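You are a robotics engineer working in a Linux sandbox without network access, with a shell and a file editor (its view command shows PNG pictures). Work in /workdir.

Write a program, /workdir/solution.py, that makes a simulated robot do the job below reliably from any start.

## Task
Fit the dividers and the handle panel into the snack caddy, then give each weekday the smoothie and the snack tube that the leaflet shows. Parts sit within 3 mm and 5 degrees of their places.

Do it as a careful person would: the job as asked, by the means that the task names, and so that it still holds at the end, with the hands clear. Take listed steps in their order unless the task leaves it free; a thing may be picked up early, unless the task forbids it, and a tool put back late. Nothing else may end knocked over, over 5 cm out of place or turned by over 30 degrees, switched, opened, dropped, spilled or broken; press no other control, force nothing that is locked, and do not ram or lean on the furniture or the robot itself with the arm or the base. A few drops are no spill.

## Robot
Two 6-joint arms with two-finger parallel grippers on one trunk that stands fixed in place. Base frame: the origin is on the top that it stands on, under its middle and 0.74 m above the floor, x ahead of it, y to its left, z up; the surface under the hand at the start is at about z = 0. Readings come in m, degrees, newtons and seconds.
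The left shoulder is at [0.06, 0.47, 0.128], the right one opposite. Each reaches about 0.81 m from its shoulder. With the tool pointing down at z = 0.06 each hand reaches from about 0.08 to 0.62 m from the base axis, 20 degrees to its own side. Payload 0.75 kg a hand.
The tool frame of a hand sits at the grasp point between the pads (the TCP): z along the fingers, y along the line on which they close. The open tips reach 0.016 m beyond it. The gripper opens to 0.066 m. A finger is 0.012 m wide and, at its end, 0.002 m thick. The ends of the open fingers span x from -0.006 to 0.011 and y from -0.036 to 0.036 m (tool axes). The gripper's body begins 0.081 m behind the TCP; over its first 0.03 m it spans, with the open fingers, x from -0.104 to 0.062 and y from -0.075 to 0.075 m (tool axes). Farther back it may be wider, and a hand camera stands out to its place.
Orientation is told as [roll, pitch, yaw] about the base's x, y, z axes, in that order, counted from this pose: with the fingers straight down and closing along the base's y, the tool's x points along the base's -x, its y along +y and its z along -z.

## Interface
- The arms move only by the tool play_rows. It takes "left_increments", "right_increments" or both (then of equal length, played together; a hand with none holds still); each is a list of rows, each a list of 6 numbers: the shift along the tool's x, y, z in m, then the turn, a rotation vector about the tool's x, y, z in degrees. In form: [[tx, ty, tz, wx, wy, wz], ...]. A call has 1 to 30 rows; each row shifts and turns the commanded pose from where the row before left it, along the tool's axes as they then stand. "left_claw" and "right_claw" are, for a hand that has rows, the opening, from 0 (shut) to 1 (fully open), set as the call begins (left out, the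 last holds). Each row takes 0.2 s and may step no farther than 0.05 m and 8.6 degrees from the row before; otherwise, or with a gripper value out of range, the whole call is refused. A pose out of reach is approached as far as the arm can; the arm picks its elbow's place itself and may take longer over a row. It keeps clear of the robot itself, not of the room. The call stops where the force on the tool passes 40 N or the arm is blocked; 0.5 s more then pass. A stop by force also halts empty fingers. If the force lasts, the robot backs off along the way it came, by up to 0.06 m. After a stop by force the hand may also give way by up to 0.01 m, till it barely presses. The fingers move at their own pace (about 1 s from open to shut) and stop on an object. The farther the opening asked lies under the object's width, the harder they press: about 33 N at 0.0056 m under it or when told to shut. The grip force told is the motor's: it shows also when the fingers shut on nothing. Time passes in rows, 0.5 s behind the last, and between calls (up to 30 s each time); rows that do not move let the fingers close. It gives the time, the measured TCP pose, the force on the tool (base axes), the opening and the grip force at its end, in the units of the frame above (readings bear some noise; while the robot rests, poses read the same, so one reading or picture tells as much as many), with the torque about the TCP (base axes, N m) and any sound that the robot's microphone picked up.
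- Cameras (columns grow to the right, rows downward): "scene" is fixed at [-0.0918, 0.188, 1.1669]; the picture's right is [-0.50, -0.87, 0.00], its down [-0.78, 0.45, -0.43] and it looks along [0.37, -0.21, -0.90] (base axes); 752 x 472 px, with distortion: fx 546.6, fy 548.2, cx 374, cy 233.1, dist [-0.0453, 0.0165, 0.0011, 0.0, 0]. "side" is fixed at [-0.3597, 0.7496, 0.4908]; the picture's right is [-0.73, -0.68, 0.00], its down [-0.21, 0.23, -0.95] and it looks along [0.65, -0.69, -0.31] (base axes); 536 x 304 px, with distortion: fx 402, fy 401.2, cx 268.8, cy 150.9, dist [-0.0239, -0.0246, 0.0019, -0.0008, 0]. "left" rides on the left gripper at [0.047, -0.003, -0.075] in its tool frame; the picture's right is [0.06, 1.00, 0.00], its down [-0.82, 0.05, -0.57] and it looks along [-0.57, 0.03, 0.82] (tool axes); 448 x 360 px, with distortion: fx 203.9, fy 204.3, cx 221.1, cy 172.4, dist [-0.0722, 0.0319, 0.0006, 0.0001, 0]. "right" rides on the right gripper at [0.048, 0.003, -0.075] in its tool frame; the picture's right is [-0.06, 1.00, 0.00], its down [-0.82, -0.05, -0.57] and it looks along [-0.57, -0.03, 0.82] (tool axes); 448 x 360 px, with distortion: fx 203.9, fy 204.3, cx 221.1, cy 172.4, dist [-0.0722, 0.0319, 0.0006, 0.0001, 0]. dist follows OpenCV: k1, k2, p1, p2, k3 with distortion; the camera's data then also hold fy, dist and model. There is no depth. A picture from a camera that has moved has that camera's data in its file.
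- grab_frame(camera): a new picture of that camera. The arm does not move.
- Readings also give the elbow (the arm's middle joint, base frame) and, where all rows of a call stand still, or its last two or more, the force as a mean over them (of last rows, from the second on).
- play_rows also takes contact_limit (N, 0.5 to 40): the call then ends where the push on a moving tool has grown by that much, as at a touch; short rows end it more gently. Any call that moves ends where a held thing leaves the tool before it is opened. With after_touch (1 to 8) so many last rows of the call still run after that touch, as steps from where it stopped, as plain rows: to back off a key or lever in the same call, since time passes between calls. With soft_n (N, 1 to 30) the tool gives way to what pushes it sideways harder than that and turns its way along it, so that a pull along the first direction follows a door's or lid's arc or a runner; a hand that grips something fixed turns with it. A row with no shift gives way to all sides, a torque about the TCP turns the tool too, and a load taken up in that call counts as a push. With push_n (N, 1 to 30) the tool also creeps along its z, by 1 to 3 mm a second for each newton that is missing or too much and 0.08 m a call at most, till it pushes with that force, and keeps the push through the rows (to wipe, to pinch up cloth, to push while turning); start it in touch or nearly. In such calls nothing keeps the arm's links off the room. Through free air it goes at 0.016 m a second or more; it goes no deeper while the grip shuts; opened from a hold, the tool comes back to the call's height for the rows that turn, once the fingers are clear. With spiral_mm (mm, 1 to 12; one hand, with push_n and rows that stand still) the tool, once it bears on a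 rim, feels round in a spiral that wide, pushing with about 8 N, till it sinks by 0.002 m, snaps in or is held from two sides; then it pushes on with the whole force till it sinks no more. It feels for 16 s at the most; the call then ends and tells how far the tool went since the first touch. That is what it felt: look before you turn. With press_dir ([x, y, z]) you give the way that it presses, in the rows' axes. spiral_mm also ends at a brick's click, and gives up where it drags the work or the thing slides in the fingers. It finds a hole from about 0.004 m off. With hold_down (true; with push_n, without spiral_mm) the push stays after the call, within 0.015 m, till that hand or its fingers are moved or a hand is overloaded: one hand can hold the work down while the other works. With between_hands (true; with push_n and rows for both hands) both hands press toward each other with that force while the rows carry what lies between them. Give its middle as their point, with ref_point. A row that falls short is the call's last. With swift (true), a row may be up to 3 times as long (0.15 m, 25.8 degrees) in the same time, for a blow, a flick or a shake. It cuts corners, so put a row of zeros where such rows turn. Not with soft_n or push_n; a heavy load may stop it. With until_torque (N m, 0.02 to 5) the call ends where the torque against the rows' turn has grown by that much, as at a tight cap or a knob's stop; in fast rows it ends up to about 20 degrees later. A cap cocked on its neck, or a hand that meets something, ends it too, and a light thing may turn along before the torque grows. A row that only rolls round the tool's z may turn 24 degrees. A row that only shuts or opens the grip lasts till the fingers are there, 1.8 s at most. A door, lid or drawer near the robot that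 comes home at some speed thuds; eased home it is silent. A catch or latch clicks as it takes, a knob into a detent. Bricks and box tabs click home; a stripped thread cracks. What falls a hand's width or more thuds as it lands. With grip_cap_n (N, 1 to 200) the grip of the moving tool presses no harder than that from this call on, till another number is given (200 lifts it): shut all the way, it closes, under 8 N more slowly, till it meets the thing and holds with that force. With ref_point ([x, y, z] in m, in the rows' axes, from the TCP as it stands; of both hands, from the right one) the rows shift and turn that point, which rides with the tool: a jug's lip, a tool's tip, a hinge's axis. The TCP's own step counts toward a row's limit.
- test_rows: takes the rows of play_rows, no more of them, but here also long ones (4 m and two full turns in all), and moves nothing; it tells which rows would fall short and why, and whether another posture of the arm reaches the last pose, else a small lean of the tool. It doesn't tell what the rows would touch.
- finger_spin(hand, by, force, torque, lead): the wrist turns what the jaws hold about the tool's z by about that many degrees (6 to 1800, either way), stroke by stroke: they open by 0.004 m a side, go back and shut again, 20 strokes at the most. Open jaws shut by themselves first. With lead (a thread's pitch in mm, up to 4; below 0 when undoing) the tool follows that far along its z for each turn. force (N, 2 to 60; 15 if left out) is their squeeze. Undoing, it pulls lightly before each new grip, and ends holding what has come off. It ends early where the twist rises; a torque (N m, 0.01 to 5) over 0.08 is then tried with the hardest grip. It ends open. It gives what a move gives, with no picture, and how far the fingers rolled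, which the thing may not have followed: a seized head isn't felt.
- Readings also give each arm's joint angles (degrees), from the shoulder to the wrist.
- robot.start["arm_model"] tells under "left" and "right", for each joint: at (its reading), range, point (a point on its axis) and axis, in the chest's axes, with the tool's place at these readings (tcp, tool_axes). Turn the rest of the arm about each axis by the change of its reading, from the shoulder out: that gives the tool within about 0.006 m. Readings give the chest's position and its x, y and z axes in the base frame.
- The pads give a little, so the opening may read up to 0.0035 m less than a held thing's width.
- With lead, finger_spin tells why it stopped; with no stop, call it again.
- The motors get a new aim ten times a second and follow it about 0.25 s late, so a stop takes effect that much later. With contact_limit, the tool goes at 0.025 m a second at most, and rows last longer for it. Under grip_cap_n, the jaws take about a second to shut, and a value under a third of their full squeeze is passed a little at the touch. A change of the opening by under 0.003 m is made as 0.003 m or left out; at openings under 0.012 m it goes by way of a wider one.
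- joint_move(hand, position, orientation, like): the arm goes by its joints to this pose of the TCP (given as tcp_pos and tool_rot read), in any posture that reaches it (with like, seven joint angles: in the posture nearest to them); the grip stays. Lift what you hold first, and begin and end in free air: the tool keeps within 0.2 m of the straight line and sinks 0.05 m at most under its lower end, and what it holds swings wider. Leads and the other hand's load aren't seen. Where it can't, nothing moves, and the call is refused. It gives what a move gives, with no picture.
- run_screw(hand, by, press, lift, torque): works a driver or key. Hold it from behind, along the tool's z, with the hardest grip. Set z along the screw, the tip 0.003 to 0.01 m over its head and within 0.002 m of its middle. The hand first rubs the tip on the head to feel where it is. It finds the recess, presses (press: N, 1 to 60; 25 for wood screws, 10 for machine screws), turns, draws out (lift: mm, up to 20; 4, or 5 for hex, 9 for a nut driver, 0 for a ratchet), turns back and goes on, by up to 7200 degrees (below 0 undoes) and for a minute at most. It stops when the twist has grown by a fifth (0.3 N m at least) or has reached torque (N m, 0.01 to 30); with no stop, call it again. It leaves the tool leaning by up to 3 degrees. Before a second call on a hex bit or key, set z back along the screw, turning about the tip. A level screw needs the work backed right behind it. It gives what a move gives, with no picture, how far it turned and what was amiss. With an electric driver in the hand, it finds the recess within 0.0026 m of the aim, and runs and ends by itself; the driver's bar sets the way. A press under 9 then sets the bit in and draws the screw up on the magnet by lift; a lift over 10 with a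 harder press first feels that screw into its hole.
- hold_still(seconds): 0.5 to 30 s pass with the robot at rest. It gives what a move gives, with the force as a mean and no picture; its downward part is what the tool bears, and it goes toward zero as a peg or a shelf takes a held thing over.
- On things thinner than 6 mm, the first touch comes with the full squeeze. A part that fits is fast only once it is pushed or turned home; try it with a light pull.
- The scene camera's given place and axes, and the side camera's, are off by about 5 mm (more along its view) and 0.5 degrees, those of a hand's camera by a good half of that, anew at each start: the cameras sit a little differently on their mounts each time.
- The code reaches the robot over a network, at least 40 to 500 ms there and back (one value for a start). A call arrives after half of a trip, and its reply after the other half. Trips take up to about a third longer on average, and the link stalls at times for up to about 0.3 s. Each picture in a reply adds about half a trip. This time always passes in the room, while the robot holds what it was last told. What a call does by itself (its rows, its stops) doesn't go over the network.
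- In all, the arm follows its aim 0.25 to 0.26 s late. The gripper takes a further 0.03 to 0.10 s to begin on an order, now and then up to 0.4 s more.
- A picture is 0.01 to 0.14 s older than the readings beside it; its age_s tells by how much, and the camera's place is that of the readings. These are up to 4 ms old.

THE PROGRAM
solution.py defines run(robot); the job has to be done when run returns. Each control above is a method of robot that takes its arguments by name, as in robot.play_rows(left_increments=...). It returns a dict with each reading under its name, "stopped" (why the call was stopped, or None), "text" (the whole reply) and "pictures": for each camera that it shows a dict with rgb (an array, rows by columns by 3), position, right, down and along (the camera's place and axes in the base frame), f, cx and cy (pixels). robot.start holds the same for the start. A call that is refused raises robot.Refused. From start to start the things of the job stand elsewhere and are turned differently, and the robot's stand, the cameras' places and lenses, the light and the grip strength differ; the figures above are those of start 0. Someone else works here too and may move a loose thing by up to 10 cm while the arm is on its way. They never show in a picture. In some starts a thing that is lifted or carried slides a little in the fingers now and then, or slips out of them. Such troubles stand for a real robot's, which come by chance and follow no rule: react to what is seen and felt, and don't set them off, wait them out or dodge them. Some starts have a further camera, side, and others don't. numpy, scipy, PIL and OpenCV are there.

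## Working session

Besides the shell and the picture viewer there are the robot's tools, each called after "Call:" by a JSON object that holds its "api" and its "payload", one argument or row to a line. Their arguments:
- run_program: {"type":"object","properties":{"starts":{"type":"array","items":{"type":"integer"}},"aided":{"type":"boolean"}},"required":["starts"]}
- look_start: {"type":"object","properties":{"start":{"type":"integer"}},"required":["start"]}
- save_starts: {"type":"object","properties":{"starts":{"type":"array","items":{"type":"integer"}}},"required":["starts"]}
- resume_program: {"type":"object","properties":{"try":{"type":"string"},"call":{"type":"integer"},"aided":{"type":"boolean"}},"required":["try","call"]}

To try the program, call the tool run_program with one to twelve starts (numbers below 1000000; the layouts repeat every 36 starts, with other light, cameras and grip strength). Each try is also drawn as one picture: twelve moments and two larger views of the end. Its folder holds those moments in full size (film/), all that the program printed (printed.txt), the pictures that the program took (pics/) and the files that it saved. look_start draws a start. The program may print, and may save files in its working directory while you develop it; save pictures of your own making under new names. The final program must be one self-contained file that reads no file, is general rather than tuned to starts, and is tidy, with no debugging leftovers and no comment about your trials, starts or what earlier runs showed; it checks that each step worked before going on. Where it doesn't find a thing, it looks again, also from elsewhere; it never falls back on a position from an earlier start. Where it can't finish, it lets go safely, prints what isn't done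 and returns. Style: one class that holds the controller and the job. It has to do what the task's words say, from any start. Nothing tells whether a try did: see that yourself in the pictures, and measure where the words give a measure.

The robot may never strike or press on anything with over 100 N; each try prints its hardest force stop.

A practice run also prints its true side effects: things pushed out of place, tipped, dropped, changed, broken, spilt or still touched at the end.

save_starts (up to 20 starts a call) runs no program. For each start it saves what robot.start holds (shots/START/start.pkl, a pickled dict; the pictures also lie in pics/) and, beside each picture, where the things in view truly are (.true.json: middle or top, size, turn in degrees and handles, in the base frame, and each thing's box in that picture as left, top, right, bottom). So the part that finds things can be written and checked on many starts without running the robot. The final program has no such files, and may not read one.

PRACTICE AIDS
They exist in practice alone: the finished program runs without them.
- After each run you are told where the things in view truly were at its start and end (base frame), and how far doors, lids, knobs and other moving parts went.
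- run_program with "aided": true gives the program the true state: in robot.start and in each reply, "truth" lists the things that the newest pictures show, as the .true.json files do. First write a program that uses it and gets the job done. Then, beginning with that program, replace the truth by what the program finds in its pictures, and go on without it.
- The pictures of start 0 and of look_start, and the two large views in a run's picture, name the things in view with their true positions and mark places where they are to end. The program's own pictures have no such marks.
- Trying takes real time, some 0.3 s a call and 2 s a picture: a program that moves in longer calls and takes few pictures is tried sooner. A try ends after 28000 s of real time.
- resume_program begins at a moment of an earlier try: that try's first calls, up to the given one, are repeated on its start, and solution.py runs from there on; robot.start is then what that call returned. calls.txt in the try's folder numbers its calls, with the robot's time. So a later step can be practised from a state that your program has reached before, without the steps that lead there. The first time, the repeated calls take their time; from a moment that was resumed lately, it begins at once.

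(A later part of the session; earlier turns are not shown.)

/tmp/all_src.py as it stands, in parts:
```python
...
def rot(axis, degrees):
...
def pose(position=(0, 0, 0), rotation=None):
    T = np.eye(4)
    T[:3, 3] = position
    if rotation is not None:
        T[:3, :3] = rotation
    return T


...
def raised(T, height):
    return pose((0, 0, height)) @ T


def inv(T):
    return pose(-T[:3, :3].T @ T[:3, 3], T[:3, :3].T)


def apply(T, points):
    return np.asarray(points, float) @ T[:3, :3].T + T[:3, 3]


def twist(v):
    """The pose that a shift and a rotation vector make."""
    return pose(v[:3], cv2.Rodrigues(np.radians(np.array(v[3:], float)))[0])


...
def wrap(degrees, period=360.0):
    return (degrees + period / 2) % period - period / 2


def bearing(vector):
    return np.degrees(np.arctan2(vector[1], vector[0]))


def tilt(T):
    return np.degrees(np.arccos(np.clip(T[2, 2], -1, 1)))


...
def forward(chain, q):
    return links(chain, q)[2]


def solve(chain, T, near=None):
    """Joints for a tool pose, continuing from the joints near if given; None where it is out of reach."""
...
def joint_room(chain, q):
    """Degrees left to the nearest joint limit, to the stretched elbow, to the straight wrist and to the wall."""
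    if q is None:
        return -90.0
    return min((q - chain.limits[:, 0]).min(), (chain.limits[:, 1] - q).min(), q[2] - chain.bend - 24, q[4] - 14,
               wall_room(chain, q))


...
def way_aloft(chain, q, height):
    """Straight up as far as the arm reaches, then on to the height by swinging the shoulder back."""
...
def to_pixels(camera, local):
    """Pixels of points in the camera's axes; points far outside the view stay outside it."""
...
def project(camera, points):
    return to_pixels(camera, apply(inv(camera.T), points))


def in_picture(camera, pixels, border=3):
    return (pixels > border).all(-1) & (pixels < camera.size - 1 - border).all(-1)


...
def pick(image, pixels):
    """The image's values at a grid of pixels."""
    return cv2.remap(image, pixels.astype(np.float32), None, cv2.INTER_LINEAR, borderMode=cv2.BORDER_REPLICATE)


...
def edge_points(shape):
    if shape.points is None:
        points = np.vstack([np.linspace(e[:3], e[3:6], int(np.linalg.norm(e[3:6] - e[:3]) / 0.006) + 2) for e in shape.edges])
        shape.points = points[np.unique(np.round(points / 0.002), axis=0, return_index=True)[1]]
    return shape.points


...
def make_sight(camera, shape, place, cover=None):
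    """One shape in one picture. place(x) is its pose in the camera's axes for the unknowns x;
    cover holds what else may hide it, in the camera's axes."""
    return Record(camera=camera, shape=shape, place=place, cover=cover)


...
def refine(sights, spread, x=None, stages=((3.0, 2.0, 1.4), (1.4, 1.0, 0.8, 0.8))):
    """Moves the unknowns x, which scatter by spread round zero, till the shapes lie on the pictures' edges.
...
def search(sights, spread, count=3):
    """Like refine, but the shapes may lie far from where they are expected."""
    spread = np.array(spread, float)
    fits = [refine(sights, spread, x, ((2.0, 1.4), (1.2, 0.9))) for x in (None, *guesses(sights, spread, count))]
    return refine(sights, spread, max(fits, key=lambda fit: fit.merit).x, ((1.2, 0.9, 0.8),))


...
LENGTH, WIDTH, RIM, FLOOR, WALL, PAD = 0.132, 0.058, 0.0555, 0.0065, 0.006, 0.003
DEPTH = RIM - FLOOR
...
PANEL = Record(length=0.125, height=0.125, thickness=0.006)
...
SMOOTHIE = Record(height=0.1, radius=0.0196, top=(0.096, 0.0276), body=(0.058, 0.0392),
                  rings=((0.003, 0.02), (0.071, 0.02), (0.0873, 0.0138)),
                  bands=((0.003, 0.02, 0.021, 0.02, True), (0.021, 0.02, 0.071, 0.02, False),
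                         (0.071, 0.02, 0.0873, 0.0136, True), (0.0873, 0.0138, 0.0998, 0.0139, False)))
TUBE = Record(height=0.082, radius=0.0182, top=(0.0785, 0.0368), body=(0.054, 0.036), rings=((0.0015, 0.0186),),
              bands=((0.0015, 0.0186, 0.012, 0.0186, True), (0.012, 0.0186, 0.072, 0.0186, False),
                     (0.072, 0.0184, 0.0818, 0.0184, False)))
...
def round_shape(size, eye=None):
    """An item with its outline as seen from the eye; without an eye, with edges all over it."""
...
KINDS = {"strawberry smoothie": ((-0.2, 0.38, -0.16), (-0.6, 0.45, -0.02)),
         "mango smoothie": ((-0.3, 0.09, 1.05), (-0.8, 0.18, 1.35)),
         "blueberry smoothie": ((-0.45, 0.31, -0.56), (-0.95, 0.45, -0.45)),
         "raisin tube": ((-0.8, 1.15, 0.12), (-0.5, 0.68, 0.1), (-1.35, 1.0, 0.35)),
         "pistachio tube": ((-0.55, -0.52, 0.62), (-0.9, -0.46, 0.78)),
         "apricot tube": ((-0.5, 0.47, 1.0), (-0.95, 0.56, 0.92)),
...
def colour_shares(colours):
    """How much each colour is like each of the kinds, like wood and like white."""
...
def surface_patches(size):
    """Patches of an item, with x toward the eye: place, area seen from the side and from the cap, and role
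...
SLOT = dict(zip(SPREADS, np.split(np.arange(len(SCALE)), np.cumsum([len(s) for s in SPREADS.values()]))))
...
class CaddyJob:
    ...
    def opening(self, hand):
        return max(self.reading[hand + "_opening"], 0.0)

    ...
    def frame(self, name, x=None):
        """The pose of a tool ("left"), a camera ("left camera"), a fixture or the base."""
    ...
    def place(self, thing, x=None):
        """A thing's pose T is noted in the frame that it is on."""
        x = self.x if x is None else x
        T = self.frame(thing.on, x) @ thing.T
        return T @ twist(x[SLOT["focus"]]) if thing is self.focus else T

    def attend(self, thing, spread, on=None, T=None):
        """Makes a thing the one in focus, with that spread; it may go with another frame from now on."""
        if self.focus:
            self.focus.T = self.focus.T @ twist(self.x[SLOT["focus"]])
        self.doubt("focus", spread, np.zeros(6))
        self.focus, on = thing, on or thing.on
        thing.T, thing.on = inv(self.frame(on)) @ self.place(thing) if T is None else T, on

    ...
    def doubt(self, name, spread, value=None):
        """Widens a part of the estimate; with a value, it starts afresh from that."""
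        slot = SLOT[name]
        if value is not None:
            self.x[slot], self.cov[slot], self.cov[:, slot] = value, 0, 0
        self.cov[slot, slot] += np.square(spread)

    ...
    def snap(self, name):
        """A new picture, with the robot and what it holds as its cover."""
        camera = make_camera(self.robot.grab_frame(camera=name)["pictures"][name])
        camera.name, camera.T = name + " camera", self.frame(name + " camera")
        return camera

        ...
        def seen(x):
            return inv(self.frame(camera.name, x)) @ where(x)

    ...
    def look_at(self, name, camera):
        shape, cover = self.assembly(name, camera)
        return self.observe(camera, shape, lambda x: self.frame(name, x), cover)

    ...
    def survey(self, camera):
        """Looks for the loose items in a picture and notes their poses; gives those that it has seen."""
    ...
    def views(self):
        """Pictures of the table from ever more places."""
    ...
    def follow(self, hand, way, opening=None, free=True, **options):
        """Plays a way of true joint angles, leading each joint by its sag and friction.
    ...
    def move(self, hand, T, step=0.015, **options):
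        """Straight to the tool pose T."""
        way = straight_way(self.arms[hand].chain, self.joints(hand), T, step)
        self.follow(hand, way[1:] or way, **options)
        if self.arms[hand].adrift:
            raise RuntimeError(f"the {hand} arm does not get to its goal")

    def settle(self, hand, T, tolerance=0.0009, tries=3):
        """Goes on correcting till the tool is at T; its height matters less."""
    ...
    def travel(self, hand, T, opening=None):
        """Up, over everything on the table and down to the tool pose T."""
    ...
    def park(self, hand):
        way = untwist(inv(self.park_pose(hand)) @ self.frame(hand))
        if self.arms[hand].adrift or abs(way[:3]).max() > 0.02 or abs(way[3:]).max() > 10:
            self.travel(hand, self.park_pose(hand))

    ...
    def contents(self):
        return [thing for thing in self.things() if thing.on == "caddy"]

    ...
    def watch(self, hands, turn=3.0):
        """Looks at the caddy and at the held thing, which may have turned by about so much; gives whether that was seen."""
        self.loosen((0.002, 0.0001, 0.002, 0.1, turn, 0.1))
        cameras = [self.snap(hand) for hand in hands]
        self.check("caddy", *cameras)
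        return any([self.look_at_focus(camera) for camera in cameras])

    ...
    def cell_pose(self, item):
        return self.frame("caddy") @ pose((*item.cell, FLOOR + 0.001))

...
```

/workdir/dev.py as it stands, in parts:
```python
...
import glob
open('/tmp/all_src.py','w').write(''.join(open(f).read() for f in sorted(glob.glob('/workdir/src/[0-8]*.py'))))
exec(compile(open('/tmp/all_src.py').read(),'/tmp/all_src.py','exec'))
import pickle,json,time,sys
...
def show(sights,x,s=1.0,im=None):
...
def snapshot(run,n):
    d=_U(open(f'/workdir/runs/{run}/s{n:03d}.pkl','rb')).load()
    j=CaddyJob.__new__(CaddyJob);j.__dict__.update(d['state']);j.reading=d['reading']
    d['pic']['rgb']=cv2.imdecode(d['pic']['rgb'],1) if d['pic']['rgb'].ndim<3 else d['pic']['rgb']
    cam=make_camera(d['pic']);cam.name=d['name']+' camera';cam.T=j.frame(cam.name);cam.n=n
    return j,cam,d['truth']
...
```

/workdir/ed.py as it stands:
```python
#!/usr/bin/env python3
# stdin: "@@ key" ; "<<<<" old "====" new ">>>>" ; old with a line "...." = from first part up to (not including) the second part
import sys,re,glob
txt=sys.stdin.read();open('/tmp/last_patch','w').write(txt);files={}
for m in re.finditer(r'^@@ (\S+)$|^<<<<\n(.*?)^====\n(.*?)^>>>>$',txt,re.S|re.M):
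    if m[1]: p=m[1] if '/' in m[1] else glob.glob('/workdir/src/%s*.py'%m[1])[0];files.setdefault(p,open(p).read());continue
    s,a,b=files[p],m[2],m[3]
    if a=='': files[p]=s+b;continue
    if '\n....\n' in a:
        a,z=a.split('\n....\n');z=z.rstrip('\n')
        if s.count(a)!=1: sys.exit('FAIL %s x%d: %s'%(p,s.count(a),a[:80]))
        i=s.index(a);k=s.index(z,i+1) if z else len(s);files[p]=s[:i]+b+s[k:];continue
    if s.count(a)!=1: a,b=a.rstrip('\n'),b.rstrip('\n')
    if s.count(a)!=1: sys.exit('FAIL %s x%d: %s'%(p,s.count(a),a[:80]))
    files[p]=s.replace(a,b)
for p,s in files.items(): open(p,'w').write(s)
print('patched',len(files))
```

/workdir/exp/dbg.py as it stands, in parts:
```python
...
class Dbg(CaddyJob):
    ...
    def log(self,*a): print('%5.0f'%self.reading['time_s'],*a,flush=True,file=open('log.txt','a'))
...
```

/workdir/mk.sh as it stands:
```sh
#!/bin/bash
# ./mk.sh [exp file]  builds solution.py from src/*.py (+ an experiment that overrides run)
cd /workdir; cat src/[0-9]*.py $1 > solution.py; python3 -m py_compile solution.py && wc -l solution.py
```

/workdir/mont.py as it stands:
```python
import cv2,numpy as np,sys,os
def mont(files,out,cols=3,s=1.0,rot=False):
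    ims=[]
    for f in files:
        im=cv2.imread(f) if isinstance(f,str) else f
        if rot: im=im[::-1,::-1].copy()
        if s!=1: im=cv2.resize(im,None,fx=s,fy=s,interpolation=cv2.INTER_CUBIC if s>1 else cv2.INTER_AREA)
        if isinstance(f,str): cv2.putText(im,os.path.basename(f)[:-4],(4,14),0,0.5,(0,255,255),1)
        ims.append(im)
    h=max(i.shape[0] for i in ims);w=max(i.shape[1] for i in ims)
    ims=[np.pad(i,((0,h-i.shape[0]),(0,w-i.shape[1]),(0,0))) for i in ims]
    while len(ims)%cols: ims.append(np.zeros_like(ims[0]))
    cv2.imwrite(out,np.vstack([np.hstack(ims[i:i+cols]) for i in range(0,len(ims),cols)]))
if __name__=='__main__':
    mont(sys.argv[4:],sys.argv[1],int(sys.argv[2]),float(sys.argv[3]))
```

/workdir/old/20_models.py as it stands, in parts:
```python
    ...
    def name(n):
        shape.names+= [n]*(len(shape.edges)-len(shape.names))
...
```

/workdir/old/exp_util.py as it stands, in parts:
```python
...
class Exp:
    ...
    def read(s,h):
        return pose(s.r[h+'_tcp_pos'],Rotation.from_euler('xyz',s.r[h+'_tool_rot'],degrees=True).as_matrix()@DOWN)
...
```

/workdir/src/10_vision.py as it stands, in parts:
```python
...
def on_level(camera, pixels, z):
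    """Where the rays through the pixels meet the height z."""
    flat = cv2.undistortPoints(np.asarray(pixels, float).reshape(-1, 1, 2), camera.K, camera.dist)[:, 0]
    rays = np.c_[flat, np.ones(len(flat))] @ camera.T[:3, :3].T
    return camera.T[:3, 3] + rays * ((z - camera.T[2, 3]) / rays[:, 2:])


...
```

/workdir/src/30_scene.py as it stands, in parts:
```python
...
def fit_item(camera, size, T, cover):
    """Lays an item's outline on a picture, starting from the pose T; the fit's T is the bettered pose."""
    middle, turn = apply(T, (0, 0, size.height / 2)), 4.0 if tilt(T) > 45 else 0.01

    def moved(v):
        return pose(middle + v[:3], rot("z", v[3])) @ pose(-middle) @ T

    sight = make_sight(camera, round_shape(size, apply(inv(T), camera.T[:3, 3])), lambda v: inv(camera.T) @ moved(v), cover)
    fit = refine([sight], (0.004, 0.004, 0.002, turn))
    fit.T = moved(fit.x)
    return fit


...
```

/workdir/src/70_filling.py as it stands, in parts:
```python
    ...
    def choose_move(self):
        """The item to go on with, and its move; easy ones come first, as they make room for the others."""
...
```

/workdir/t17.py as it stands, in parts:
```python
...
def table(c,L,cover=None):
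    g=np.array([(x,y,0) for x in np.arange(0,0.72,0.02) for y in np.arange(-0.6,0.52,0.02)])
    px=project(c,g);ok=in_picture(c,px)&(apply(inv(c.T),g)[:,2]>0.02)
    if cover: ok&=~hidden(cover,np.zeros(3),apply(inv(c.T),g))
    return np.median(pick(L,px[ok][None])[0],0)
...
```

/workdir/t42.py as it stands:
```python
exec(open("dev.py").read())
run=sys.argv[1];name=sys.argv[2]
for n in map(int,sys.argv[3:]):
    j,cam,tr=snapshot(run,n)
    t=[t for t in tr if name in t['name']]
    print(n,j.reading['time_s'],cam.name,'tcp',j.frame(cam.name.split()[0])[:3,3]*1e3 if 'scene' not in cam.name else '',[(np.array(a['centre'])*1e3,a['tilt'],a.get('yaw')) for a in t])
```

```bash
cd /workdir && cp -r src old/src_ctx7a && ./ed.py <<'E'
@@ 10
<<<<
def on_level(camera, pixels, z):
....
def top_view(
====
def sight_lines(camera, pixels):
    """The rays through the pixels, in the camera's axes and a metre deep."""
    flat = cv2.undistortPoints(np.asarray(pixels, float).reshape(-1, 1, 2), camera.K, camera.dist)[:, 0]
    return np.c_[flat, np.ones(len(flat))]


def on_level(camera, pixels, z):
    """Where the rays through the pixels meet the height z."""
    rays = sight_lines(camera, pixels) @ camera.T[:3, :3].T
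    return camera.T[:3, 3] + rays * ((z - camera.T[2, 3]) / rays[:, 2:])


def depth_map(camera, cover):
    """For each pixel, how deep in the picture the cover begins."""
    pixels = np.dstack(np.meshgrid(*(np.arange(1.5, count, 4) for count in camera.size)))
    depths = 3 * clear_share(cover, np.zeros(3), 3 * sight_lines(camera, pixels)).reshape(pixels.shape[:2])
    return cv2.resize(np.float32(depths), camera.rgb.shape[1::-1], interpolation=cv2.INTER_NEAREST)


def top_view(
>>>>
<<<<
def hidden(shape, eye, points):
....
# ---------------------------------------------------------------- edge fitting
====
def clear_share(shape, eye, points):
    """How much of the way from the eye to each point lies before the first of the shape's solids."""
    shares = np.ones(len(points))
    for planes in shape.solids:
        slope = planes[:, :3] @ (points - eye).T
        slope[slope == 0] = 1e-12
        t = -(planes[:, :3] @ eye + planes[:, 3])[:, None] / slope
        entry = np.where(slope < 0, t, 0).max(0)
        shares = np.where(entry < np.minimum(np.where(slope > 0, t, 1).min(0), shares), entry, shares)
    return shares


def hidden(shape, eye, points):
    return clear_share(shape, eye, points) < 1


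# ---------------------------------------------------------------- edge fitting
>>>>
@@ 30
<<<<
# A stance is (x, y, heading)
....
def apart(A, B):
====
# A stance is x, y and z of an item's middle, then the heading and the tilt of its axis from foot to cap.

def item_pose(size, stance):
    R = rot("z", stance[3] if stance[4] else 0) @ rot("y", stance[4])
    return pose(stance[:3] - R[:, 2] * size.height / 2, R)


def resting_height(size, angle):
    return size.radius if angle else size.height / 2


def level_pose(size, T):
    """An item's pose T without its spin, and made upright or lying if it nearly is."""
    angle = next((angle for angle in (0, 90) if abs(tilt(T) - angle) < 9), tilt(T))
    return item_pose(size, np.r_[apply(T, (0, 0, size.height / 2)), bearing(T[:, 2]), angle])


def apart(A, B):
>>>>
<<<<
def paint_match(camera, evidence
....
def clash(a, b):
====
def paint_match(camera, evidence, size, stances):
    """For many stances of an item, how many pixels speak for it, and how many it fills.
    The evidence holds what each pixel tells for each role, and how deep the cover lies there."""
    patches, (heading, angle) = surface_patches(size), np.radians(stances[:, 3:].T)
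    axes = np.c_[np.sin(angle) * np.cos(heading), np.sin(angle) * np.sin(heading), np.cos(angle)]
    to_eye = camera.T[:3, 3] - stances[:, :3]
    axial = (to_eye * axes).sum(1, keepdims=True)
    toward = to_eye - axial * axes
    radial = np.linalg.norm(toward, axis=1, keepdims=True) + 1e-9
    frames = np.stack([toward / radial, np.cross(axes, toward / radial), axes], 1)
    local = apply(inv(camera.T), stances[:, None, :3] + (patches[:, :3] - (0, 0, size.height / 2)) @ frames)
    areas = np.maximum(radial * patches[:, 3] + axial * patches[:, 4], 0) * camera.K[0, 0] ** 2 / np.hypot(radial, axial) ** 3
    roles, pixels = patches[:, 5].astype(int), to_pixels(camera, local)
    values = pick(evidence, pixels)
    shown = areas * (local[..., 2] < values[..., 3] + 0.004)
    match = (values[:, np.arange(len(roles)), roles] * in_picture(camera, pixels, 0) * shown).sum(1)
    return match, np.maximum(shown[:, roles < 2].sum(1), 0.5 * areas[:, roles < 2].sum(1))


def kind_evidence(camera, shares, kind, cover, twins):
    """Where a picture has a kind's colour, but for the twins' (points on them), and the evidence for paint_match."""
    own, wood, white = shares[..., list(KINDS).index(kind)].copy(), shares[..., -2], shares[..., -1]
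    for points in twins:
        cv2.fillConvexPoly(own, cv2.convexHull(np.int32(project(camera, points).clip(-2000, 2000))), 0.0)
    return own, np.dstack([own - 0.7 * wood - 0.2 * white, 0.6 * white - 0.4 * wood - 0.4 * own, -0.6 * own, depth_map(camera, cover)])


def colour_seeds(camera, own):
    """Pixels spread over the patches of a colour."""
    seeds, smooth = [], cv2.GaussianBlur(own, (0, 0), 2.0)
    while len(seeds) < 300 and smooth.max() > 0.35:
        seeds.append(np.unravel_index(smooth.argmax(), smooth.shape)[::-1])
        radius = camera.K[0, 0] * 0.015 / np.linalg.norm(on_level(camera, seeds[-1:], 0.04)[0] - camera.T[:3, 3])
        cv2.circle(smooth, tuple(map(int, seeds[-1])), int(np.clip(radius, 6, 40)), 0.0, -1)
    return seeds


def item_guesses(camera, seeds, evidence, size, ground, count):
    """The poses that best explain a colour's patches, each with the share of it that is seen. With ground(stances),
    the heights on which things would rest there (nan where none can be), it stands or lies; without, it may be anyhow."""
    def value(stances):
        if ground:
            stances[:, 2] = np.nan_to_num(ground(stances), nan=-1) + resting_height(size, stances[0, 4])
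        match, area = paint_match(camera, evidence, size, stances)
        return np.where(abs(stances[:, 2] - 0.08) < 0.07, match, -1e6), match / area

    rng, found, headings = np.random.default_rng(0), [], range(0, 360, 30)
    resting = [((0.04, 0.06, 0.08, 0.1), (0,), 0), ((0.035, 0.06), headings, 90)]
    anyhow = [((0.05, 0.08, 0.11), headings if angle % 180 else (0,), angle) for angle in range(0, 181, 45)]
    for levels, headings, angle in resting if ground else anyhow:
        stances = np.array([(*point, heading, angle) for z in levels for point in on_level(camera, seeds, z) for heading in headings])
        spread = np.array((1, 1, 0, 1500, 0) if ground else (1, 1, 1.5, 1500, 1000))
        for number, step in ((80, 0.01), (50, 0.005), (40, 0.0025), (40, 0.0012)):
            order = np.argsort(-value(stances)[0])[:number]
            tries = stances[order, None] + rng.normal(size=(len(order), 12, 5)) * step * spread
            tries[:, 0] = stances[order]
            stances = tries[np.arange(len(tries)), value(tries.reshape(-1, 5))[0].reshape(len(tries), -1).argmax(1)]
        found += [(seen, item_pose(size, stance)) for stance, match, seen in zip(stances, *value(stances)) if match > 0 and seen > 0.15]
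    distinct = []
    for guess in sorted(found, key=lambda guess: -guess[0]):
        if all(apart(guess[1], other[1]) > 0.018 for other in distinct):
            distinct.append(guess)
    return distinct[:count]


def fit_item(camera, size, T, cover, resting):
    """Lays an item's outline on a picture, starting from the pose T; the fit's T is the bettered pose."""
    middle = apply(T, (0, 0, size.height / 2))

    def moved(v):
        return pose(middle) @ twist(v) @ pose(-middle) @ T

    sight = make_sight(camera, round_shape(size, apply(inv(T), camera.T[:3, 3])), lambda v: inv(camera.T) @ moved(v), cover)
    fit = refine([sight], (0.004, 0.004, 0.002, 0.01, 0.01, 4)) if resting else search([sight], (0.005, 0.005, 0.01, 6, 6, 6))
    fit.T = level_pose(size, moved(fit.x))
    return fit


def clash(a, b):
>>>>
@@ 50
<<<<
        shares, eye, offers, taken = colour_shares
....
    def surprise(
====
        shares, offers, taken = colour_shares(camera.channels - self.white[camera.name]), [], []
        for kind in KINDS:
            loose = [item for item in self.items if item.name == kind and item.on in ("base", None)]
            offers += self.sightings(camera, shares, loose) if loose else []
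        for offer in sorted(offers, key=lambda offer: -offer.worth):
            if offer.worth > 0.75 and not any(clash(offer, other) for other in taken):
                self.attend(offer.item, np.zeros(6), "base", offer.T)
                if apart(offer.T, self.cell_pose(offer.item)) < 0.014:
                    self.attend(offer.item, np.zeros(6), "caddy", pose((*offer.item.cell, FLOOR)))
                taken.append(offer)
        return [offer.item for offer in taken]

    def sightings(self, camera, shares, loose):
        """Poses in which a picture may show loose items of one kind. One that has gone astray need not rest on the table."""
        kind, size, cover, offers = loose[0].name, loose[0].size, self.cover(camera, *loose), []
        twins = [apply(self.place(thing), edge_points(thing.shape)) for thing in self.contents() if thing.name == kind]
        own, evidence = kind_evidence(camera, shares, kind, cover, twins)
        seeds, strays = colour_seeds(camera, own), [item for item in loose if item.stray and "scene" not in camera.name]
        for items, ground, oddness in ((loose, self.ground, 0), (strays, None, 0.25)):
            for share, T in item_guesses(camera, seeds, evidence, size, ground, 2 + 2 * len(items)) if seeds and items else ():
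                fit = fit_item(camera, size, T, cover, bool(ground))
                worth = min(share, 0.7) + fit.score * min(1, fit.support / 15) - oddness
                ray = apply(fit.T, (0, 0, size.height / 2)) - camera.T[:3, 3]
                offers += [Record(item=item, worth=worth - self.surprise(item, fit.T), T=fit.T, ray=ray) for item in items]
        return offers

    def surprise(
>>>>
@@ 70
<<<<
            poses += [item_pose(item.size, (*spot[:2], heading), lying, self.ground(spot[None])[0])
                      for spot in spots for heading in (range(0, 360, 45) if lying else (0,))]
====
            for spot in spots:
                height = self.ground(spot[None])[0] + resting_height(item.size, lying)
                poses += [item_pose(item.size, np.r_[spot[:2], height, heading, 90 * lying])
                          for heading in (range(0, 360, 45) if lying else (0,))]
>>>>
@@ 80
<<<<
missed=[], failed=[], moved=False)
====
missed=[], failed=[], moved=False, stray=False)
>>>>
E
grep -n "item_pose\|tilt(T) > 45\|level_pose" src/*.py | cut -c1-170; cat t34.py
```

```text
patched 5
src/30_scene.py:57:def item_pose(size, stance):
src/30_scene.py:66:def level_pose(size, T):
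src/30_scene.py:69:    return item_pose(size, np.r_[apply(T, (0, 0, size.height / 2)), bearing(T[:, 2]), angle])
src/30_scene.py:151:        found += [(seen, item_pose(size, stance)) for stance, match, seen in zip(stances, *value(stances)) if match > 0 and seen > 0.15]
src/30_scene.py:168:    fit.T = level_pose(size, moved(fit.x))
src/70_filling.py:7:        lying, holds = tilt(T) > 45, {}
src/70_filling.py:50:                poses += [item_pose(item.size, np.r_[spot[:2], height, heading, 90 * lying])
src/70_filling.py:62:            here = self.stand(item, level_pose(item.size, self.place(item)), least_gap, failed=item.failed)
src/70_filling.py:113:        before = level_pose(item.size, self.place(item))
src/70_filling.py:122:        T = level_pose(item.size, self.place(item))
src/70_filling.py:131:        self.attend(item, (0.004, 0.004, 0.004, 3 if tilt(T) > 45 else 0.3, 0.3, 0.01), T=T)
src/70_filling.py:139:        self.attend(item, np.zeros(6), T=level_pose(item.size, self.place(item)) @ hold.grip.spin)
exec(open("dev.py").read())
run=sys.argv[1];ims=[]
for n in map(int,sys.argv[2:]):
    j,cam,tr=snapshot(run,n)
    seen=j.survey(cam);s=2.0 if cam.name[0]=='s' else 1.4
    im=canvas(cam,s)
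    for it in j.items:
        if it.on!='base': continue
        T=j.place(it);sh=round_shape(it.size,apply(inv(T),cam.T[:3,3]))
        si=make_sight(cam,sh,lambda z: inv(cam.T)@T,None)
        if any(it is o for o in seen): show([si],np.zeros(6),s,im)
        p=project(cam,apply(T,(0,0,.05)))*s;cv2.putText(im,it.name[:3],tuple(map(int,p)),0,.5,(255,255,255) if any(it is o for o in seen) else (255,0,0),1,cv2.LINE_AA)
    if cam.name[0]=='s':
        p=project(cam,np.array([.3,-.33,0]))*s;x,y=int(np.clip(p[0]-313,0,im.shape[1]-627)),int(np.clip(p[1]-252,0,im.shape[0]-504));im=im[y:y+504,x:x+627]
    ims.append(cv2.resize(im,(627,504)))
while len(ims)%2: ims.append(ims[0]*0)
cv2.imwrite('v/a.png',np.vstack([np.hstack(ims[i:i+2]) for i in range(0,len(ims),2)]))
```

```bash
cd /workdir && python3 - <<'E'
s=open('dev.py').read()
s=s.replace("open('/tmp/all_src.py','w').write(''.join(open(f).read() for f in sorted(glob.glob('/workdir/src/[0-8]*.py'))))\nexec(compile(open('/tmp/all_src.py').read(),'/tmp/all_src.py','exec'))",
"_S=os.environ.get('SRC','src');_F='/tmp/all_%s.py'%_S.replace('/','_');_T=''.join(open(f).read() for f in sorted(glob.glob('/workdir/%s/[0-8]*.py'%_S)))\nopen(_F,'w').write(_T);exec(compile(_T,_F,'exec'))")
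s=s.replace("j.reading=d['reading']\n","j.reading=d['reading']\n    for i in j.items: i.__dict__.setdefault('stray',False)\n")
open('dev.py','w').write(s)
E
cat > t46.py <<'E'
# survey regression: t46.py out runs...
exec(open("dev.py").read())
import re
out={};t0=time.time()
for f in sorted(sum([glob.glob(f'runs/{r}_start*/log.txt') for r in sys.argv[2:]],[])):
    run=f.split('/')[1]
    for n in map(int,re.findall(r'survey (\d+)',open(f).read())):
        j,cam,tr=snapshot(run,n)
        if 'board' not in j.found: continue
        res=[]
        for it in j.survey(cam):
            P=j.place(it);m=apply(P,(0,0,it.size.height/2))
            c=[(np.linalg.norm(m-t['centre']),abs(t['tilt']-tilt(P))) for t in tr if t['name']==it.name]
            res.append((it.name,*(min(c) if c else (9,0))))
        out[run,n,cam.name[0]]=res
pickle.dump(out,open(sys.argv[1],'wb'));print(len(out),time.time()-t0)
E
(SRC=old/src_ctx7a python3 t46.py /tmp/sv_old.pkl 021 & python3 t46.py /tmp/sv_new.pkl 021; wait)
cat > t47.py <<'E'
import pickle,numpy as np,sys
for f in sys.argv[1:]:
    o=pickle.load(open(f,'rb'))
    for c in 'srl':
        r=[(k,x) for k,v in o.items() if k[2]==c for x in v];d=np.array([x[1] for k,x in r])
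        bad=[(k[0][9:],k[1],x[0][:3],round(x[1]*1e3),round(x[2])) for k,x in r if x[1]>0.025 or x[2]>20]
        print(f,c,len(r),'median %.1f'%(np.median(d)*1e3),'bad',len(bad),bad[:25])
E
python3 t47.py /tmp/sv_old.pkl /tmp/sv_new.pkl
```

```text
124 58.65312123298645
/tmp/sv_old.pkl s 153 median 5.0 bad 4 [('41', 13, 'alm', 458, 90), ('41', 78, 'alm', 465, 90), ('62', 13, 'pis', 24, 90), ('62', 78, 'pis', 23, 90)]
/tmp/sv_old.pkl r 209 median 3.6 bad 1 [('54', 115, 'alm', 24, 90)]
/tmp/sv_old.pkl l 10 median 4.2 bad 1 [('62', 146, 'pis', 88, 0)]Traceback (most recent call last):
  File "/workdir/t46.py", line 2, in <module>
    exec(open("dev.py").read())
    ~~~~^^^^^^^^^^^^^^^^^^^^^^^
  File "<string>", line 4, in <module>
  File "/tmp/all_src.py", line 285
    def top_view(camera, level, cover=None):
    ^^^
SyntaxError: invalid syntax
Traceback (most recent call last):
  File "/workdir/t47.py", line 3, in <module>
    o=pickle.load(open(f,'rb'))
                  ~~~~^^^^^^^^
FileNotFoundError: [Errno 2] No such file or directory: '/tmp/sv_new.pkl'
```

```bash
cd /workdir && cat ed.py | head -30; python3 - <<'E'
import re
for f,dups in (('src/10_vision.py',['def top_view(','# ---------------------------------------------------------------- edge fitting']),('src/30_scene.py',['def apart(A, B):','def clash(a, b):']),('src/50_robot.py',['    def surprise('])):
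    s=open(f).read()
    for d in dups:
        print(f,d,s.count(d+'\n'+d),s.count(d+d))
        s=s.replace(d+'\n'+d,d).replace(d+d,d)
    open(f,'w').write(s)
E
./mk.sh && python3 t46.py /tmp/sv_new.pkl 021; python3 t47.py /tmp/sv_new.pkl
```

```text
#!/usr/bin/env python3
# stdin: "@@ key" ; "<<<<" old "====" new ">>>>" ; old with a line "...." = from first part up to (not including) the second part
import sys,re,glob
txt=sys.stdin.read();open('/tmp/last_patch','w').write(txt);files={}
for m in re.finditer(r'^@@ (\S+)$|^<<<<\n(.*?)^====\n(.*?)^>>>>$',txt,re.S|re.M):
    if m[1]: p=m[1] if '/' in m[1] else glob.glob('/workdir/src/%s*.py'%m[1])[0];files.setdefault(p,open(p).read());continue
    s,a,b=files[p],m[2],m[3]
    if a=='': files[p]=s+b;continue
    if '\n....\n' in a:
        a,z=a.split('\n....\n');z=z.rstrip('\n')
        if s.count(a)!=1: sys.exit('FAIL %s x%d: %s'%(p,s.count(a),a[:80]))
        i=s.index(a);k=s.index(z,i+1) if z else len(s);files[p]=s[:i]+b+s[k:];continue
    if s.count(a)!=1: a,b=a.rstrip('\n'),b.rstrip('\n')
    if s.count(a)!=1: sys.exit('FAIL %s x%d: %s'%(p,s.count(a),a[:80]))
    files[p]=s.replace(a,b)
for p,s in files.items(): open(p,'w').write(s)
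print('patched',len(files))
src/10_vision.py def top_view( 1 0
src/10_vision.py # ---------------------------------------------------------------- edge fitting 1 0
src/30_scene.py def apart(A, B): 1 0
src/30_scene.py def clash(a, b): 1 0
src/50_robot.py     def surprise( 1 0
1932 solution.py
124 89.87226247787476
/tmp/sv_new.pkl s 152 median 4.7 bad 2 [('62', 13, 'pis', 24, 90), ('62', 78, 'pis', 23, 90)]
/tmp/sv_new.pkl r 205 median 3.6 bad 8 [('47', 128, 'alm', 40, 90), ('54', 108, 'alm', 48, 90), ('54', 115, 'alm', 23, 90), ('60', 90, 'alm', 54, 90), ('60', 125, 'pis', 46, 0), ('60', 132, 'alm', 96, 90), ('65', 85, 'str', 57, 0), ('65', 99, 'alm', 39, 90)]
/tmp/sv_new.pkl l 9 median 2.8 bad 0 []
```

```bash
cd /workdir && python3 t34.py 021_start47 128 >/dev/null; cp v/a.png v/b.png; python3 t34.py 021_start60 90 125 132; python3 - <<'E'
import cv2,numpy as np
a=cv2.imread('/workdir/v/a.png');b=cv2.imread('/workdir/v/b.png');a[504:,627:]=b[:504,:627];cv2.imwrite('/workdir/v/a.png',a)
E
```

```text
(no output)
```

View /workdir/v/a.png

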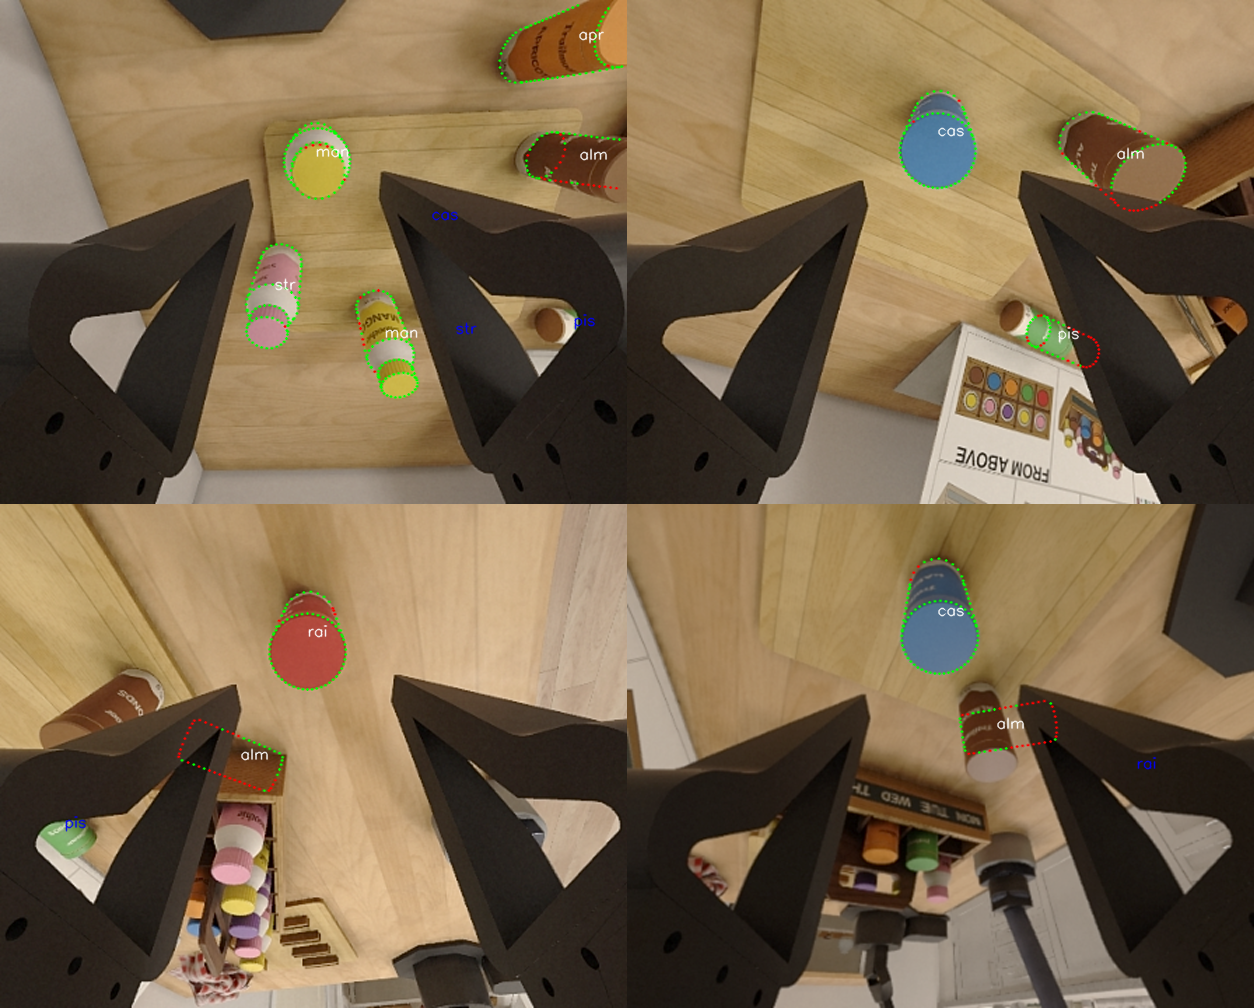

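```bash
cd /workdir && ./ed.py <<'E'
@@ 30
<<<<
def level_pose(size, T):
....
def apart(A, B):
====
def stance_of(size, T):
    """The stance for a pose, made upright or lying if it nearly is."""
    angle = next((angle for angle in (0, 90) if abs(tilt(T) - angle) < 9), tilt(T))
    return np.r_[apply(T, (0, 0, size.height / 2)), bearing(T[:, 2]), angle]


def level_pose(size, T):
    return item_pose(size, stance_of(size, T))


>>>>
<<<<
    """For many stances of an item, how many pixels speak for it, and how many it fills.
====
    """For many stances of an item, how many pixels speak for it, how many it fills, and how many of these show.
>>>>
<<<<
    return match, np.maximum(shown[:, roles < 2].sum(1), 0.5 * areas[:, roles < 2].sum(1))
====
    return match, areas[:, roles < 2].sum(1), shown[:, roles < 2].sum(1)
>>>>
<<<<
        match, area = paint_match(camera, evidence, size, stances)
        return np.where(abs(stances[:, 2] - 0.08) < 0.07, match, -1e6), match / area
====
        match, area, shown = paint_match(camera, evidence, size, stances)
        possible = (abs(stances[:, 2] - 0.08) < 0.07) & (shown > (0.6 if ground else 0.3) * area)
        return np.where(possible, match, -1e6), match / (area if ground else np.maximum(shown, 0.5 * area))
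>>>>
@@ 50
<<<<
        for items, ground, oddness in ((loose, self.ground, 0), (strays, None, 0.25)):
....
    def surprise(
====
        guesses = [(guess, items, bool(ground)) for items, ground in ((loose, self.ground), (strays, None)) if seeds and items
                   for guess in item_guesses(camera, seeds, evidence, size, ground, 2 + 2 * len(items))]
        for item in [item for item in loose if item.on and not item.stray]:
            match, area, _ = paint_match(camera, evidence, size, stance_of(size, self.place(item))[None])
            guesses += [((match[0] / area[0], self.place(item)), [item], True)] if match[0] > 0.1 * area[0] else []
        for (share, T), items, resting in guesses:
            fit = fit_item(camera, size, T, cover, resting)
            worth = min(share, 0.7) + fit.score * min(1, fit.support / 15) - 0.25 * (not resting)
            ray = apply(fit.T, (0, 0, size.height / 2)) - camera.T[:3, 3]
            offers += [Record(item=item, worth=worth - self.surprise(item, fit.T), T=fit.T, ray=ray) for item in items]
        return offers

>>>>
E
./mk.sh && (python3 t46.py /tmp/sv_new.pkl 021 & (SRC=old/src_ctx7a python3 t46.py /tmp/sv_old2.pkl 018 019); wait; python3 t46.py /tmp/sv_new2.pkl 018 019); python3 t47.py /tmp/sv_new.pkl /tmp/sv_old2.pkl /tmp/sv_new2.pkl
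```

```text
patched 2
1941 solution.py
124 90.73598766326904
197 94.13156700134277
197 136.13857316970825
/tmp/sv_new.pkl s 155 median 6.6 bad 5 [('41', 13, 'alm', 459, 90), ('54', 13, 'str', 619, 90), ('54', 79, 'str', 620, 90), ('62', 13, 'pis', 34, 90), ('62', 78, 'pis', 23, 90)]
/tmp/sv_new.pkl r 209 median 3.5 bad 1 [('62', 114, 'pis', 73, 90)]
/tmp/sv_new.pkl l 9 median 2.8 bad 0 []
/tmp/sv_old2.pkl s 250 median 4.3 bad 2 [('35', 12, 'alm', 498, 90), ('35', 89, 'alm', 493, 90)]
/tmp/sv_old2.pkl r 315 median 5.0 bad 6 [('10', 95, 'alm', 51, 90), ('35', 120, 'cas', 30, 90), ('45', 115, 'alm', 23, 90), ('45', 137, 'alm', 28, 0), ('59', 102, 'cas', 38, 90), ('59', 108, 'cas', 50, 90)]
/tmp/sv_old2.pkl l 4 median 4.0 bad 0 []
/tmp/sv_new2.pkl s 251 median 4.7 bad 0 []
/tmp/sv_new2.pkl r 328 median 5.0 bad 2 [('14', 89, 'alm', 47, 90), ('45', 137, 'alm', 31, 0)]
/tmp/sv_new2.pkl l 4 median 4.0 bad 0 []
```

```bash
cd /workdir && ./ed.py <<'E'
@@ 30
<<<<
def item_guesses(camera, seeds, evidence, size, ground, count):
....
    def value(stances):
====
def item_guesses(camera, seeds, evidence, size, ground, count, noted=()):
    """The noted poses and those that best explain a colour's patches, each with the share of it that is seen. With
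    ground(stances), the heights on which things would rest (nan where none can be), it stands or lies; else it is anyhow."""
>>>>
<<<<
    rng, found, headings = np.random
====
    def rated(stances):
        return [(seen, item_pose(size, stance)) for match, seen, stance in zip(*value(stances), stances) if match > 0 and seen > 0.15]

    rng, found, headings = np.random
>>>>
<<<<
        found += [(seen, item_pose(size, stance)) for stance, match, seen in zip(stances, *value(stances)) if match > 0 and seen > 0.15]
====
        found += rated(stances)
>>>>
<<<<
    return distinct[:count]
====
    return distinct[:count] + [guess for T in noted for guess in rated(stance_of(size, T)[None])]
>>>>
@@ 50
<<<<
        guesses = [(guess, items, bool(ground))
....
    def surprise(
====
        noted = [self.place(item) for item in loose if item.on and not item.stray]
        for items, ground, poses in ((loose, self.ground, noted), (strays, None, ())):
            for share, T in item_guesses(camera, seeds, evidence, size, ground, 2 + 2 * len(items), poses) if seeds and items else ():
                fit = fit_item(camera, size, T, cover, bool(ground))
                worth = min(share, 0.7) + fit.score * min(1, fit.support / 15) - (0 if ground else 0.25)
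                ray = apply(fit.T, (0, 0, size.height / 2)) - camera.T[:3, 3]
                offers += [Record(item=item, worth=worth - self.surprise(item, fit.T), T=fit.T, ray=ray) for item in items]
        return offers

>>>>
E
./mk.sh && (python3 t46.py /tmp/sv_new.pkl 021 & python3 t46.py /tmp/sv_new2.pkl 018 019; wait); python3 t47.py /tmp/sv_new.pkl /tmp/sv_new2.pkl; python3 t34.py 021_start54 12 13
```

```text
patched 2
1941 solution.py
124 96.83837962150574
197 140.60584020614624
/tmp/sv_new.pkl s 155 median 5.0 bad 5 [('41', 13, 'alm', 459, 90), ('54', 13, 'str', 619, 90), ('54', 79, 'str', 619, 90), ('62', 13, 'pis', 24, 90), ('62', 78, 'pis', 23, 90)]
/tmp/sv_new.pkl r 197 median 3.5 bad 1 [('62', 114, 'pis', 73, 90)]
/tmp/sv_new.pkl l 9 median 2.8 bad 0 []
/tmp/sv_new2.pkl s 251 median 4.3 bad 0 []
/tmp/sv_new2.pkl r 318 median 5.0 bad 3 [('14', 89, 'alm', 47, 90), ('45', 137, 'alm', 31, 0), ('60', 82, 'alm', 56, 90)]
/tmp/sv_new2.pkl l 4 median 4.0 bad 0 []
```

View /workdir/v/a.png

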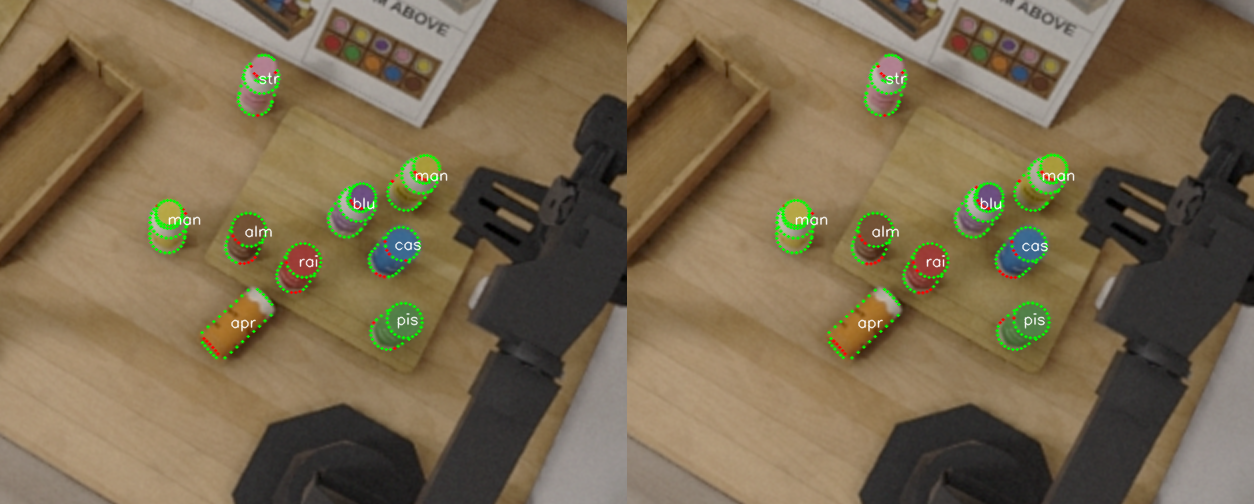

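```bash
cd /workdir && cat > t48.py <<'E'
import pickle,re,sys
for a,b in (('/tmp/sv_old.pkl','/tmp/sv_new.pkl'),('/tmp/sv_old2.pkl','/tmp/sv_new2.pkl')):
    o,n=(pickle.load(open(f,'rb')) for f in (a,b));miss=[[],[]]
    for k in o:
        if k[2]=='s': continue
        s=open(f'runs/{k[0]}/log.txt').read();i=s.index('survey %d '%k[1]);m=re.findall(r'MOVE (\w+ \w+)',s[:i])
        for z,d in zip(miss,(o,n)):
            if m and not any(x[0]==m[-1] and x[1]<0.02 for x in d[k]): z.append((k[0][9:],k[1],m[-1][:3]))
    print('target missed old',miss[0],'\n new',miss[1])
E
python3 t48.py; grep -E "survey (12|13|79) " runs/021_start54/log.txt | cut -c1-250; python3 t42.py 021_start54 straw 13
```

```text
target missed old [('45', 132, 'alm')] 
 new [('45', 132, 'alm')]
target missed old [('45', 127, 'alm'), ('45', 134, 'alm')] 
 new [('45', 134, 'alm')]
   18   survey 13 scene blu:9 man:10 str:0 man:0 apr_:0 pis:9 cas:10 rai:9 alm:10 unknown []
  269   survey 79 scene blu:0 man:0 str:1 man:1 apr_:1 pis:1 cas:1 rai:1 alm:1 unknown []
13 17.9 scene camera tcp  [(array([ 426., -176.,   50.]), 0, 130.0), (array([ 343., -550.,   20.]), 90, 0.0)]
```

```bash
cd /workdir && ./ed.py <<'E'
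@@ 50
<<<<
    def held(self, hand):
====
    def lose(self, thing):
        thing.on, thing.stray = None, True

    def held(self, hand):
>>>>
<<<<
    def look_at_focus(self, camera, needed=GOOD_SCORE):
        thing, shape = self.focus, self.focus.shape
        if thing.size in (SMOOTHIE, TUBE):
            shape = round_shape(thing.size, apply(inv(self.place(thing)), camera.T[:3, 3]))
====
    def look_at_focus(self, camera, needed=GOOD_SCORE):
        thing, shape = self.focus, self.focus.shape
        if thing.size in (SMOOTHIE, TUBE):
            shape, needed = round_shape(thing.size, apply(inv(self.place(thing)), camera.T[:3, 3])), max(needed, ITEM_SCORE)
>>>>
<<<<
GOOD_SCORE, SURE_SCORE, EMPTY, GENTLE = 0.45, 0.58, 0.0012, 14
====
GOOD_SCORE, ITEM_SCORE, SURE_SCORE, EMPTY, GENTLE = 0.45, 0.54, 0.58, 0.0012, 14
>>>>
<<<<
        shares, offers, taken = colour_shares(camera.channels - self.white[camera.name]), [], []
====
        shares, offers, taken = colour_shares(camera.channels - self.white[camera.name]), [], []
        if any(item.stray for item in self.items):
            self.look_at("caddy", camera)
>>>>
<<<<
                    self.attend(offer.item, np.zeros(6), "caddy", pose((*offer.item.cell, FLOOR)))
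====
                    self.attend(offer.item, np.zeros(6), "caddy", pose((*offer.item.cell, FLOOR)))
                    offer.item.stray = False
>>>>
<<<<
    def caddy_views(self, hand, elevation):
        """A hand's pictures of the caddy, first from before one of its long walls."""
        x, y, yaw = self.x[SLOT["caddy"]]
        ahead = bearing((x, y) - self.arms[hand].chain.shoulder[:2])
        azimuths = sorted(ahead + np.arange(-75, 76, 15), key=lambda a: abs(wrap(a - yaw - 90, 180)) + 0.5 * abs(a - ahead))
====
    def caddy_views(self, hand, elevation, side=90):
        """A hand's pictures of the caddy, first from before a long wall (side 90) or a short one (side 0)."""
        x, y, yaw = self.x[SLOT["caddy"]]
        ahead = bearing((x, y) - self.arms[hand].chain.shoulder[:2])
        azimuths = sorted(ahead + np.arange(-75, 76, 15), key=lambda a: abs(wrap(a - yaw - side, 180)) + 0.5 * abs(a - ahead))
>>>>
<<<<
        thing.taken = Record(width=self.opening(hand), force=force, on=thing.on, T=thing.T)
====
        thing.taken, thing.stray = Record(width=self.opening(hand), force=force, on=thing.on, T=thing.T), False
>>>>
<<<<
    def park_pose(self, hand):
====
    def way_down(self, hand, T, height):
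        """The joints by which the tool comes down to the pose T from that much higher."""
        chain = self.arms[hand].chain
        if joint_room(chain, solve(chain, T)) < -3:
            raise RuntimeError(f"a place is out of the {hand} arm's reach")
        return way_aloft(chain, solve(chain, T), T[2, 3] + height)[::-1]

    def park_pose(self, hand):
>>>>
<<<<
        if joint_room(arm.chain, solve(arm.chain, T)) < -3:
            raise RuntimeError(f"a place is out of the {hand} arm's reach")
        down = way_aloft(arm.chain, solve(arm.chain, T), height)[::-1]
====
        down = self.way_down(hand, T, height - T[2, 3])
>>>>
@@ 60
<<<<
        thing.on = None
        raise RuntimeError(f"a {thing.name} does not sit in its place")
====
        self.lose(thing)
        raise RuntimeError(f"a {thing.name} does not sit in its place")
>>>>
@@ 70
<<<<
        lying, holds = tilt(T) > 45, {}
====
        lying, holds = tilt(T) > 20, {}
>>>>
<<<<
    def look_around(self):
....
    def spot(
====
    def look_around(self):
        """Surveys the table; for items that have gone astray also the caddy, and whatever else it takes."""
        self.survey(next(self.views()))
        if any(item.stray for item in self.items):
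            for count, camera in enumerate(self.search_views()):
                self.survey(camera)
                if count and all(item.on or not item.stray for item in self.items):
                    break

    def search_views(self):
        for hand in [hand for hand in ("right", "left") if not self.held(hand)]:
            for elevation, side in ((65, 90), (70, 0)):
                yield from islice(self.caddy_views(hand, elevation, side), 1)
            self.park(hand)
        yield from self.views()

>>>>
<<<<
                if not any(self.survey(camera) and self.choose_move()[0] for camera in self.views()):
====
                if not any(self.survey(camera) and self.choose_move()[0] for camera in chained(self.views(), self.search_views())):
>>>>
<<<<
            item.on = None
            item.missed.append(before)
====
            self.lose(item)
            item.missed.append(before)
>>>>
<<<<
        if apart(T, before) > 0.025 or not better:
====
        if item.on == "caddy" or apart(T, before) > 0.025 or not better:
>>>>
<<<<
        self.attend(item, (0.004, 0.004, 0.004, 3 if tilt(T) > 45 else 0.3, 0.3, 0.01), T=T)
====
        spread = (0.004, 0.004, 0.004, 3 if tilt(T) > 1 or item.stray else 0.3, 3 if item.stray else 0.3, 0.01)
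        self.attend(item, spread, T=T)
>>>>
<<<<
        if not self.look_at_focus(self.snap(hand)):
            raise RuntimeError(f"a {item.name} is not where it was")
====
        camera = self.snap(hand)
        if not self.look_at_focus(camera):
            self.doubt("focus", np.multiply(spread, 1.5))
            if not self.look_at_focus(camera, 0.65):
                raise RuntimeError(f"a {item.name} is not where it was")
>>>>
<<<<
        """Lowers the held item into its cell; False if it does not go in."""
....
            self.move(hand, raised(over, 0.008), free=False)
====
        """Lowers the held item past the handle into its cell; False if it is askew in the fingers or does not go in."""
        def tool(height, aside=0.0):
            return self.over(hand, self.cell_pose(item) @ pose((0, aside * np.sign(item.cell[1]), 0)) @ spin, height)

        if self.focus is not item:
            self.attend(item, np.zeros(6))
        self.travel(hand, forward(self.arms[hand].chain, self.way_down(hand, tool(DEPTH + 0.01, 0.006), PANEL.height - DEPTH)[0]))
        if not self.watch([hand], 4):
            return False
        self.follow(hand, self.way_down(hand, tool(DEPTH + 0.012, 0.005), PANEL.height - DEPTH))
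        for _ in range(3):
            for height in (0.007, 0.006):
                self.watch([hand], 1)
                self.settle(hand, tool(DEPTH + height), 0.0012)
            over = self.frame(hand)
            self.move(hand, tool(DEPTH - 0.014), 0.004, free=False)
            if self.watch([hand], 1) and self.place(item)[2, 3] < RIM - 0.0005:
                self.move(hand, tool(0.008), 0.008, free=False)
                self.move(hand, tool(0.0), 0.004, free=False)
                return True
>>>>
@@ 80
<<<<
                thing.on = None
====
                self.lose(thing)
>>>>
E
grep -n "RIM - 0.0005" src/70_filling.py
```

```text
patched 4
194:            if self.watch([hand], 1) and self.place(item)[2, 3] < RIM - 0.0005:
```

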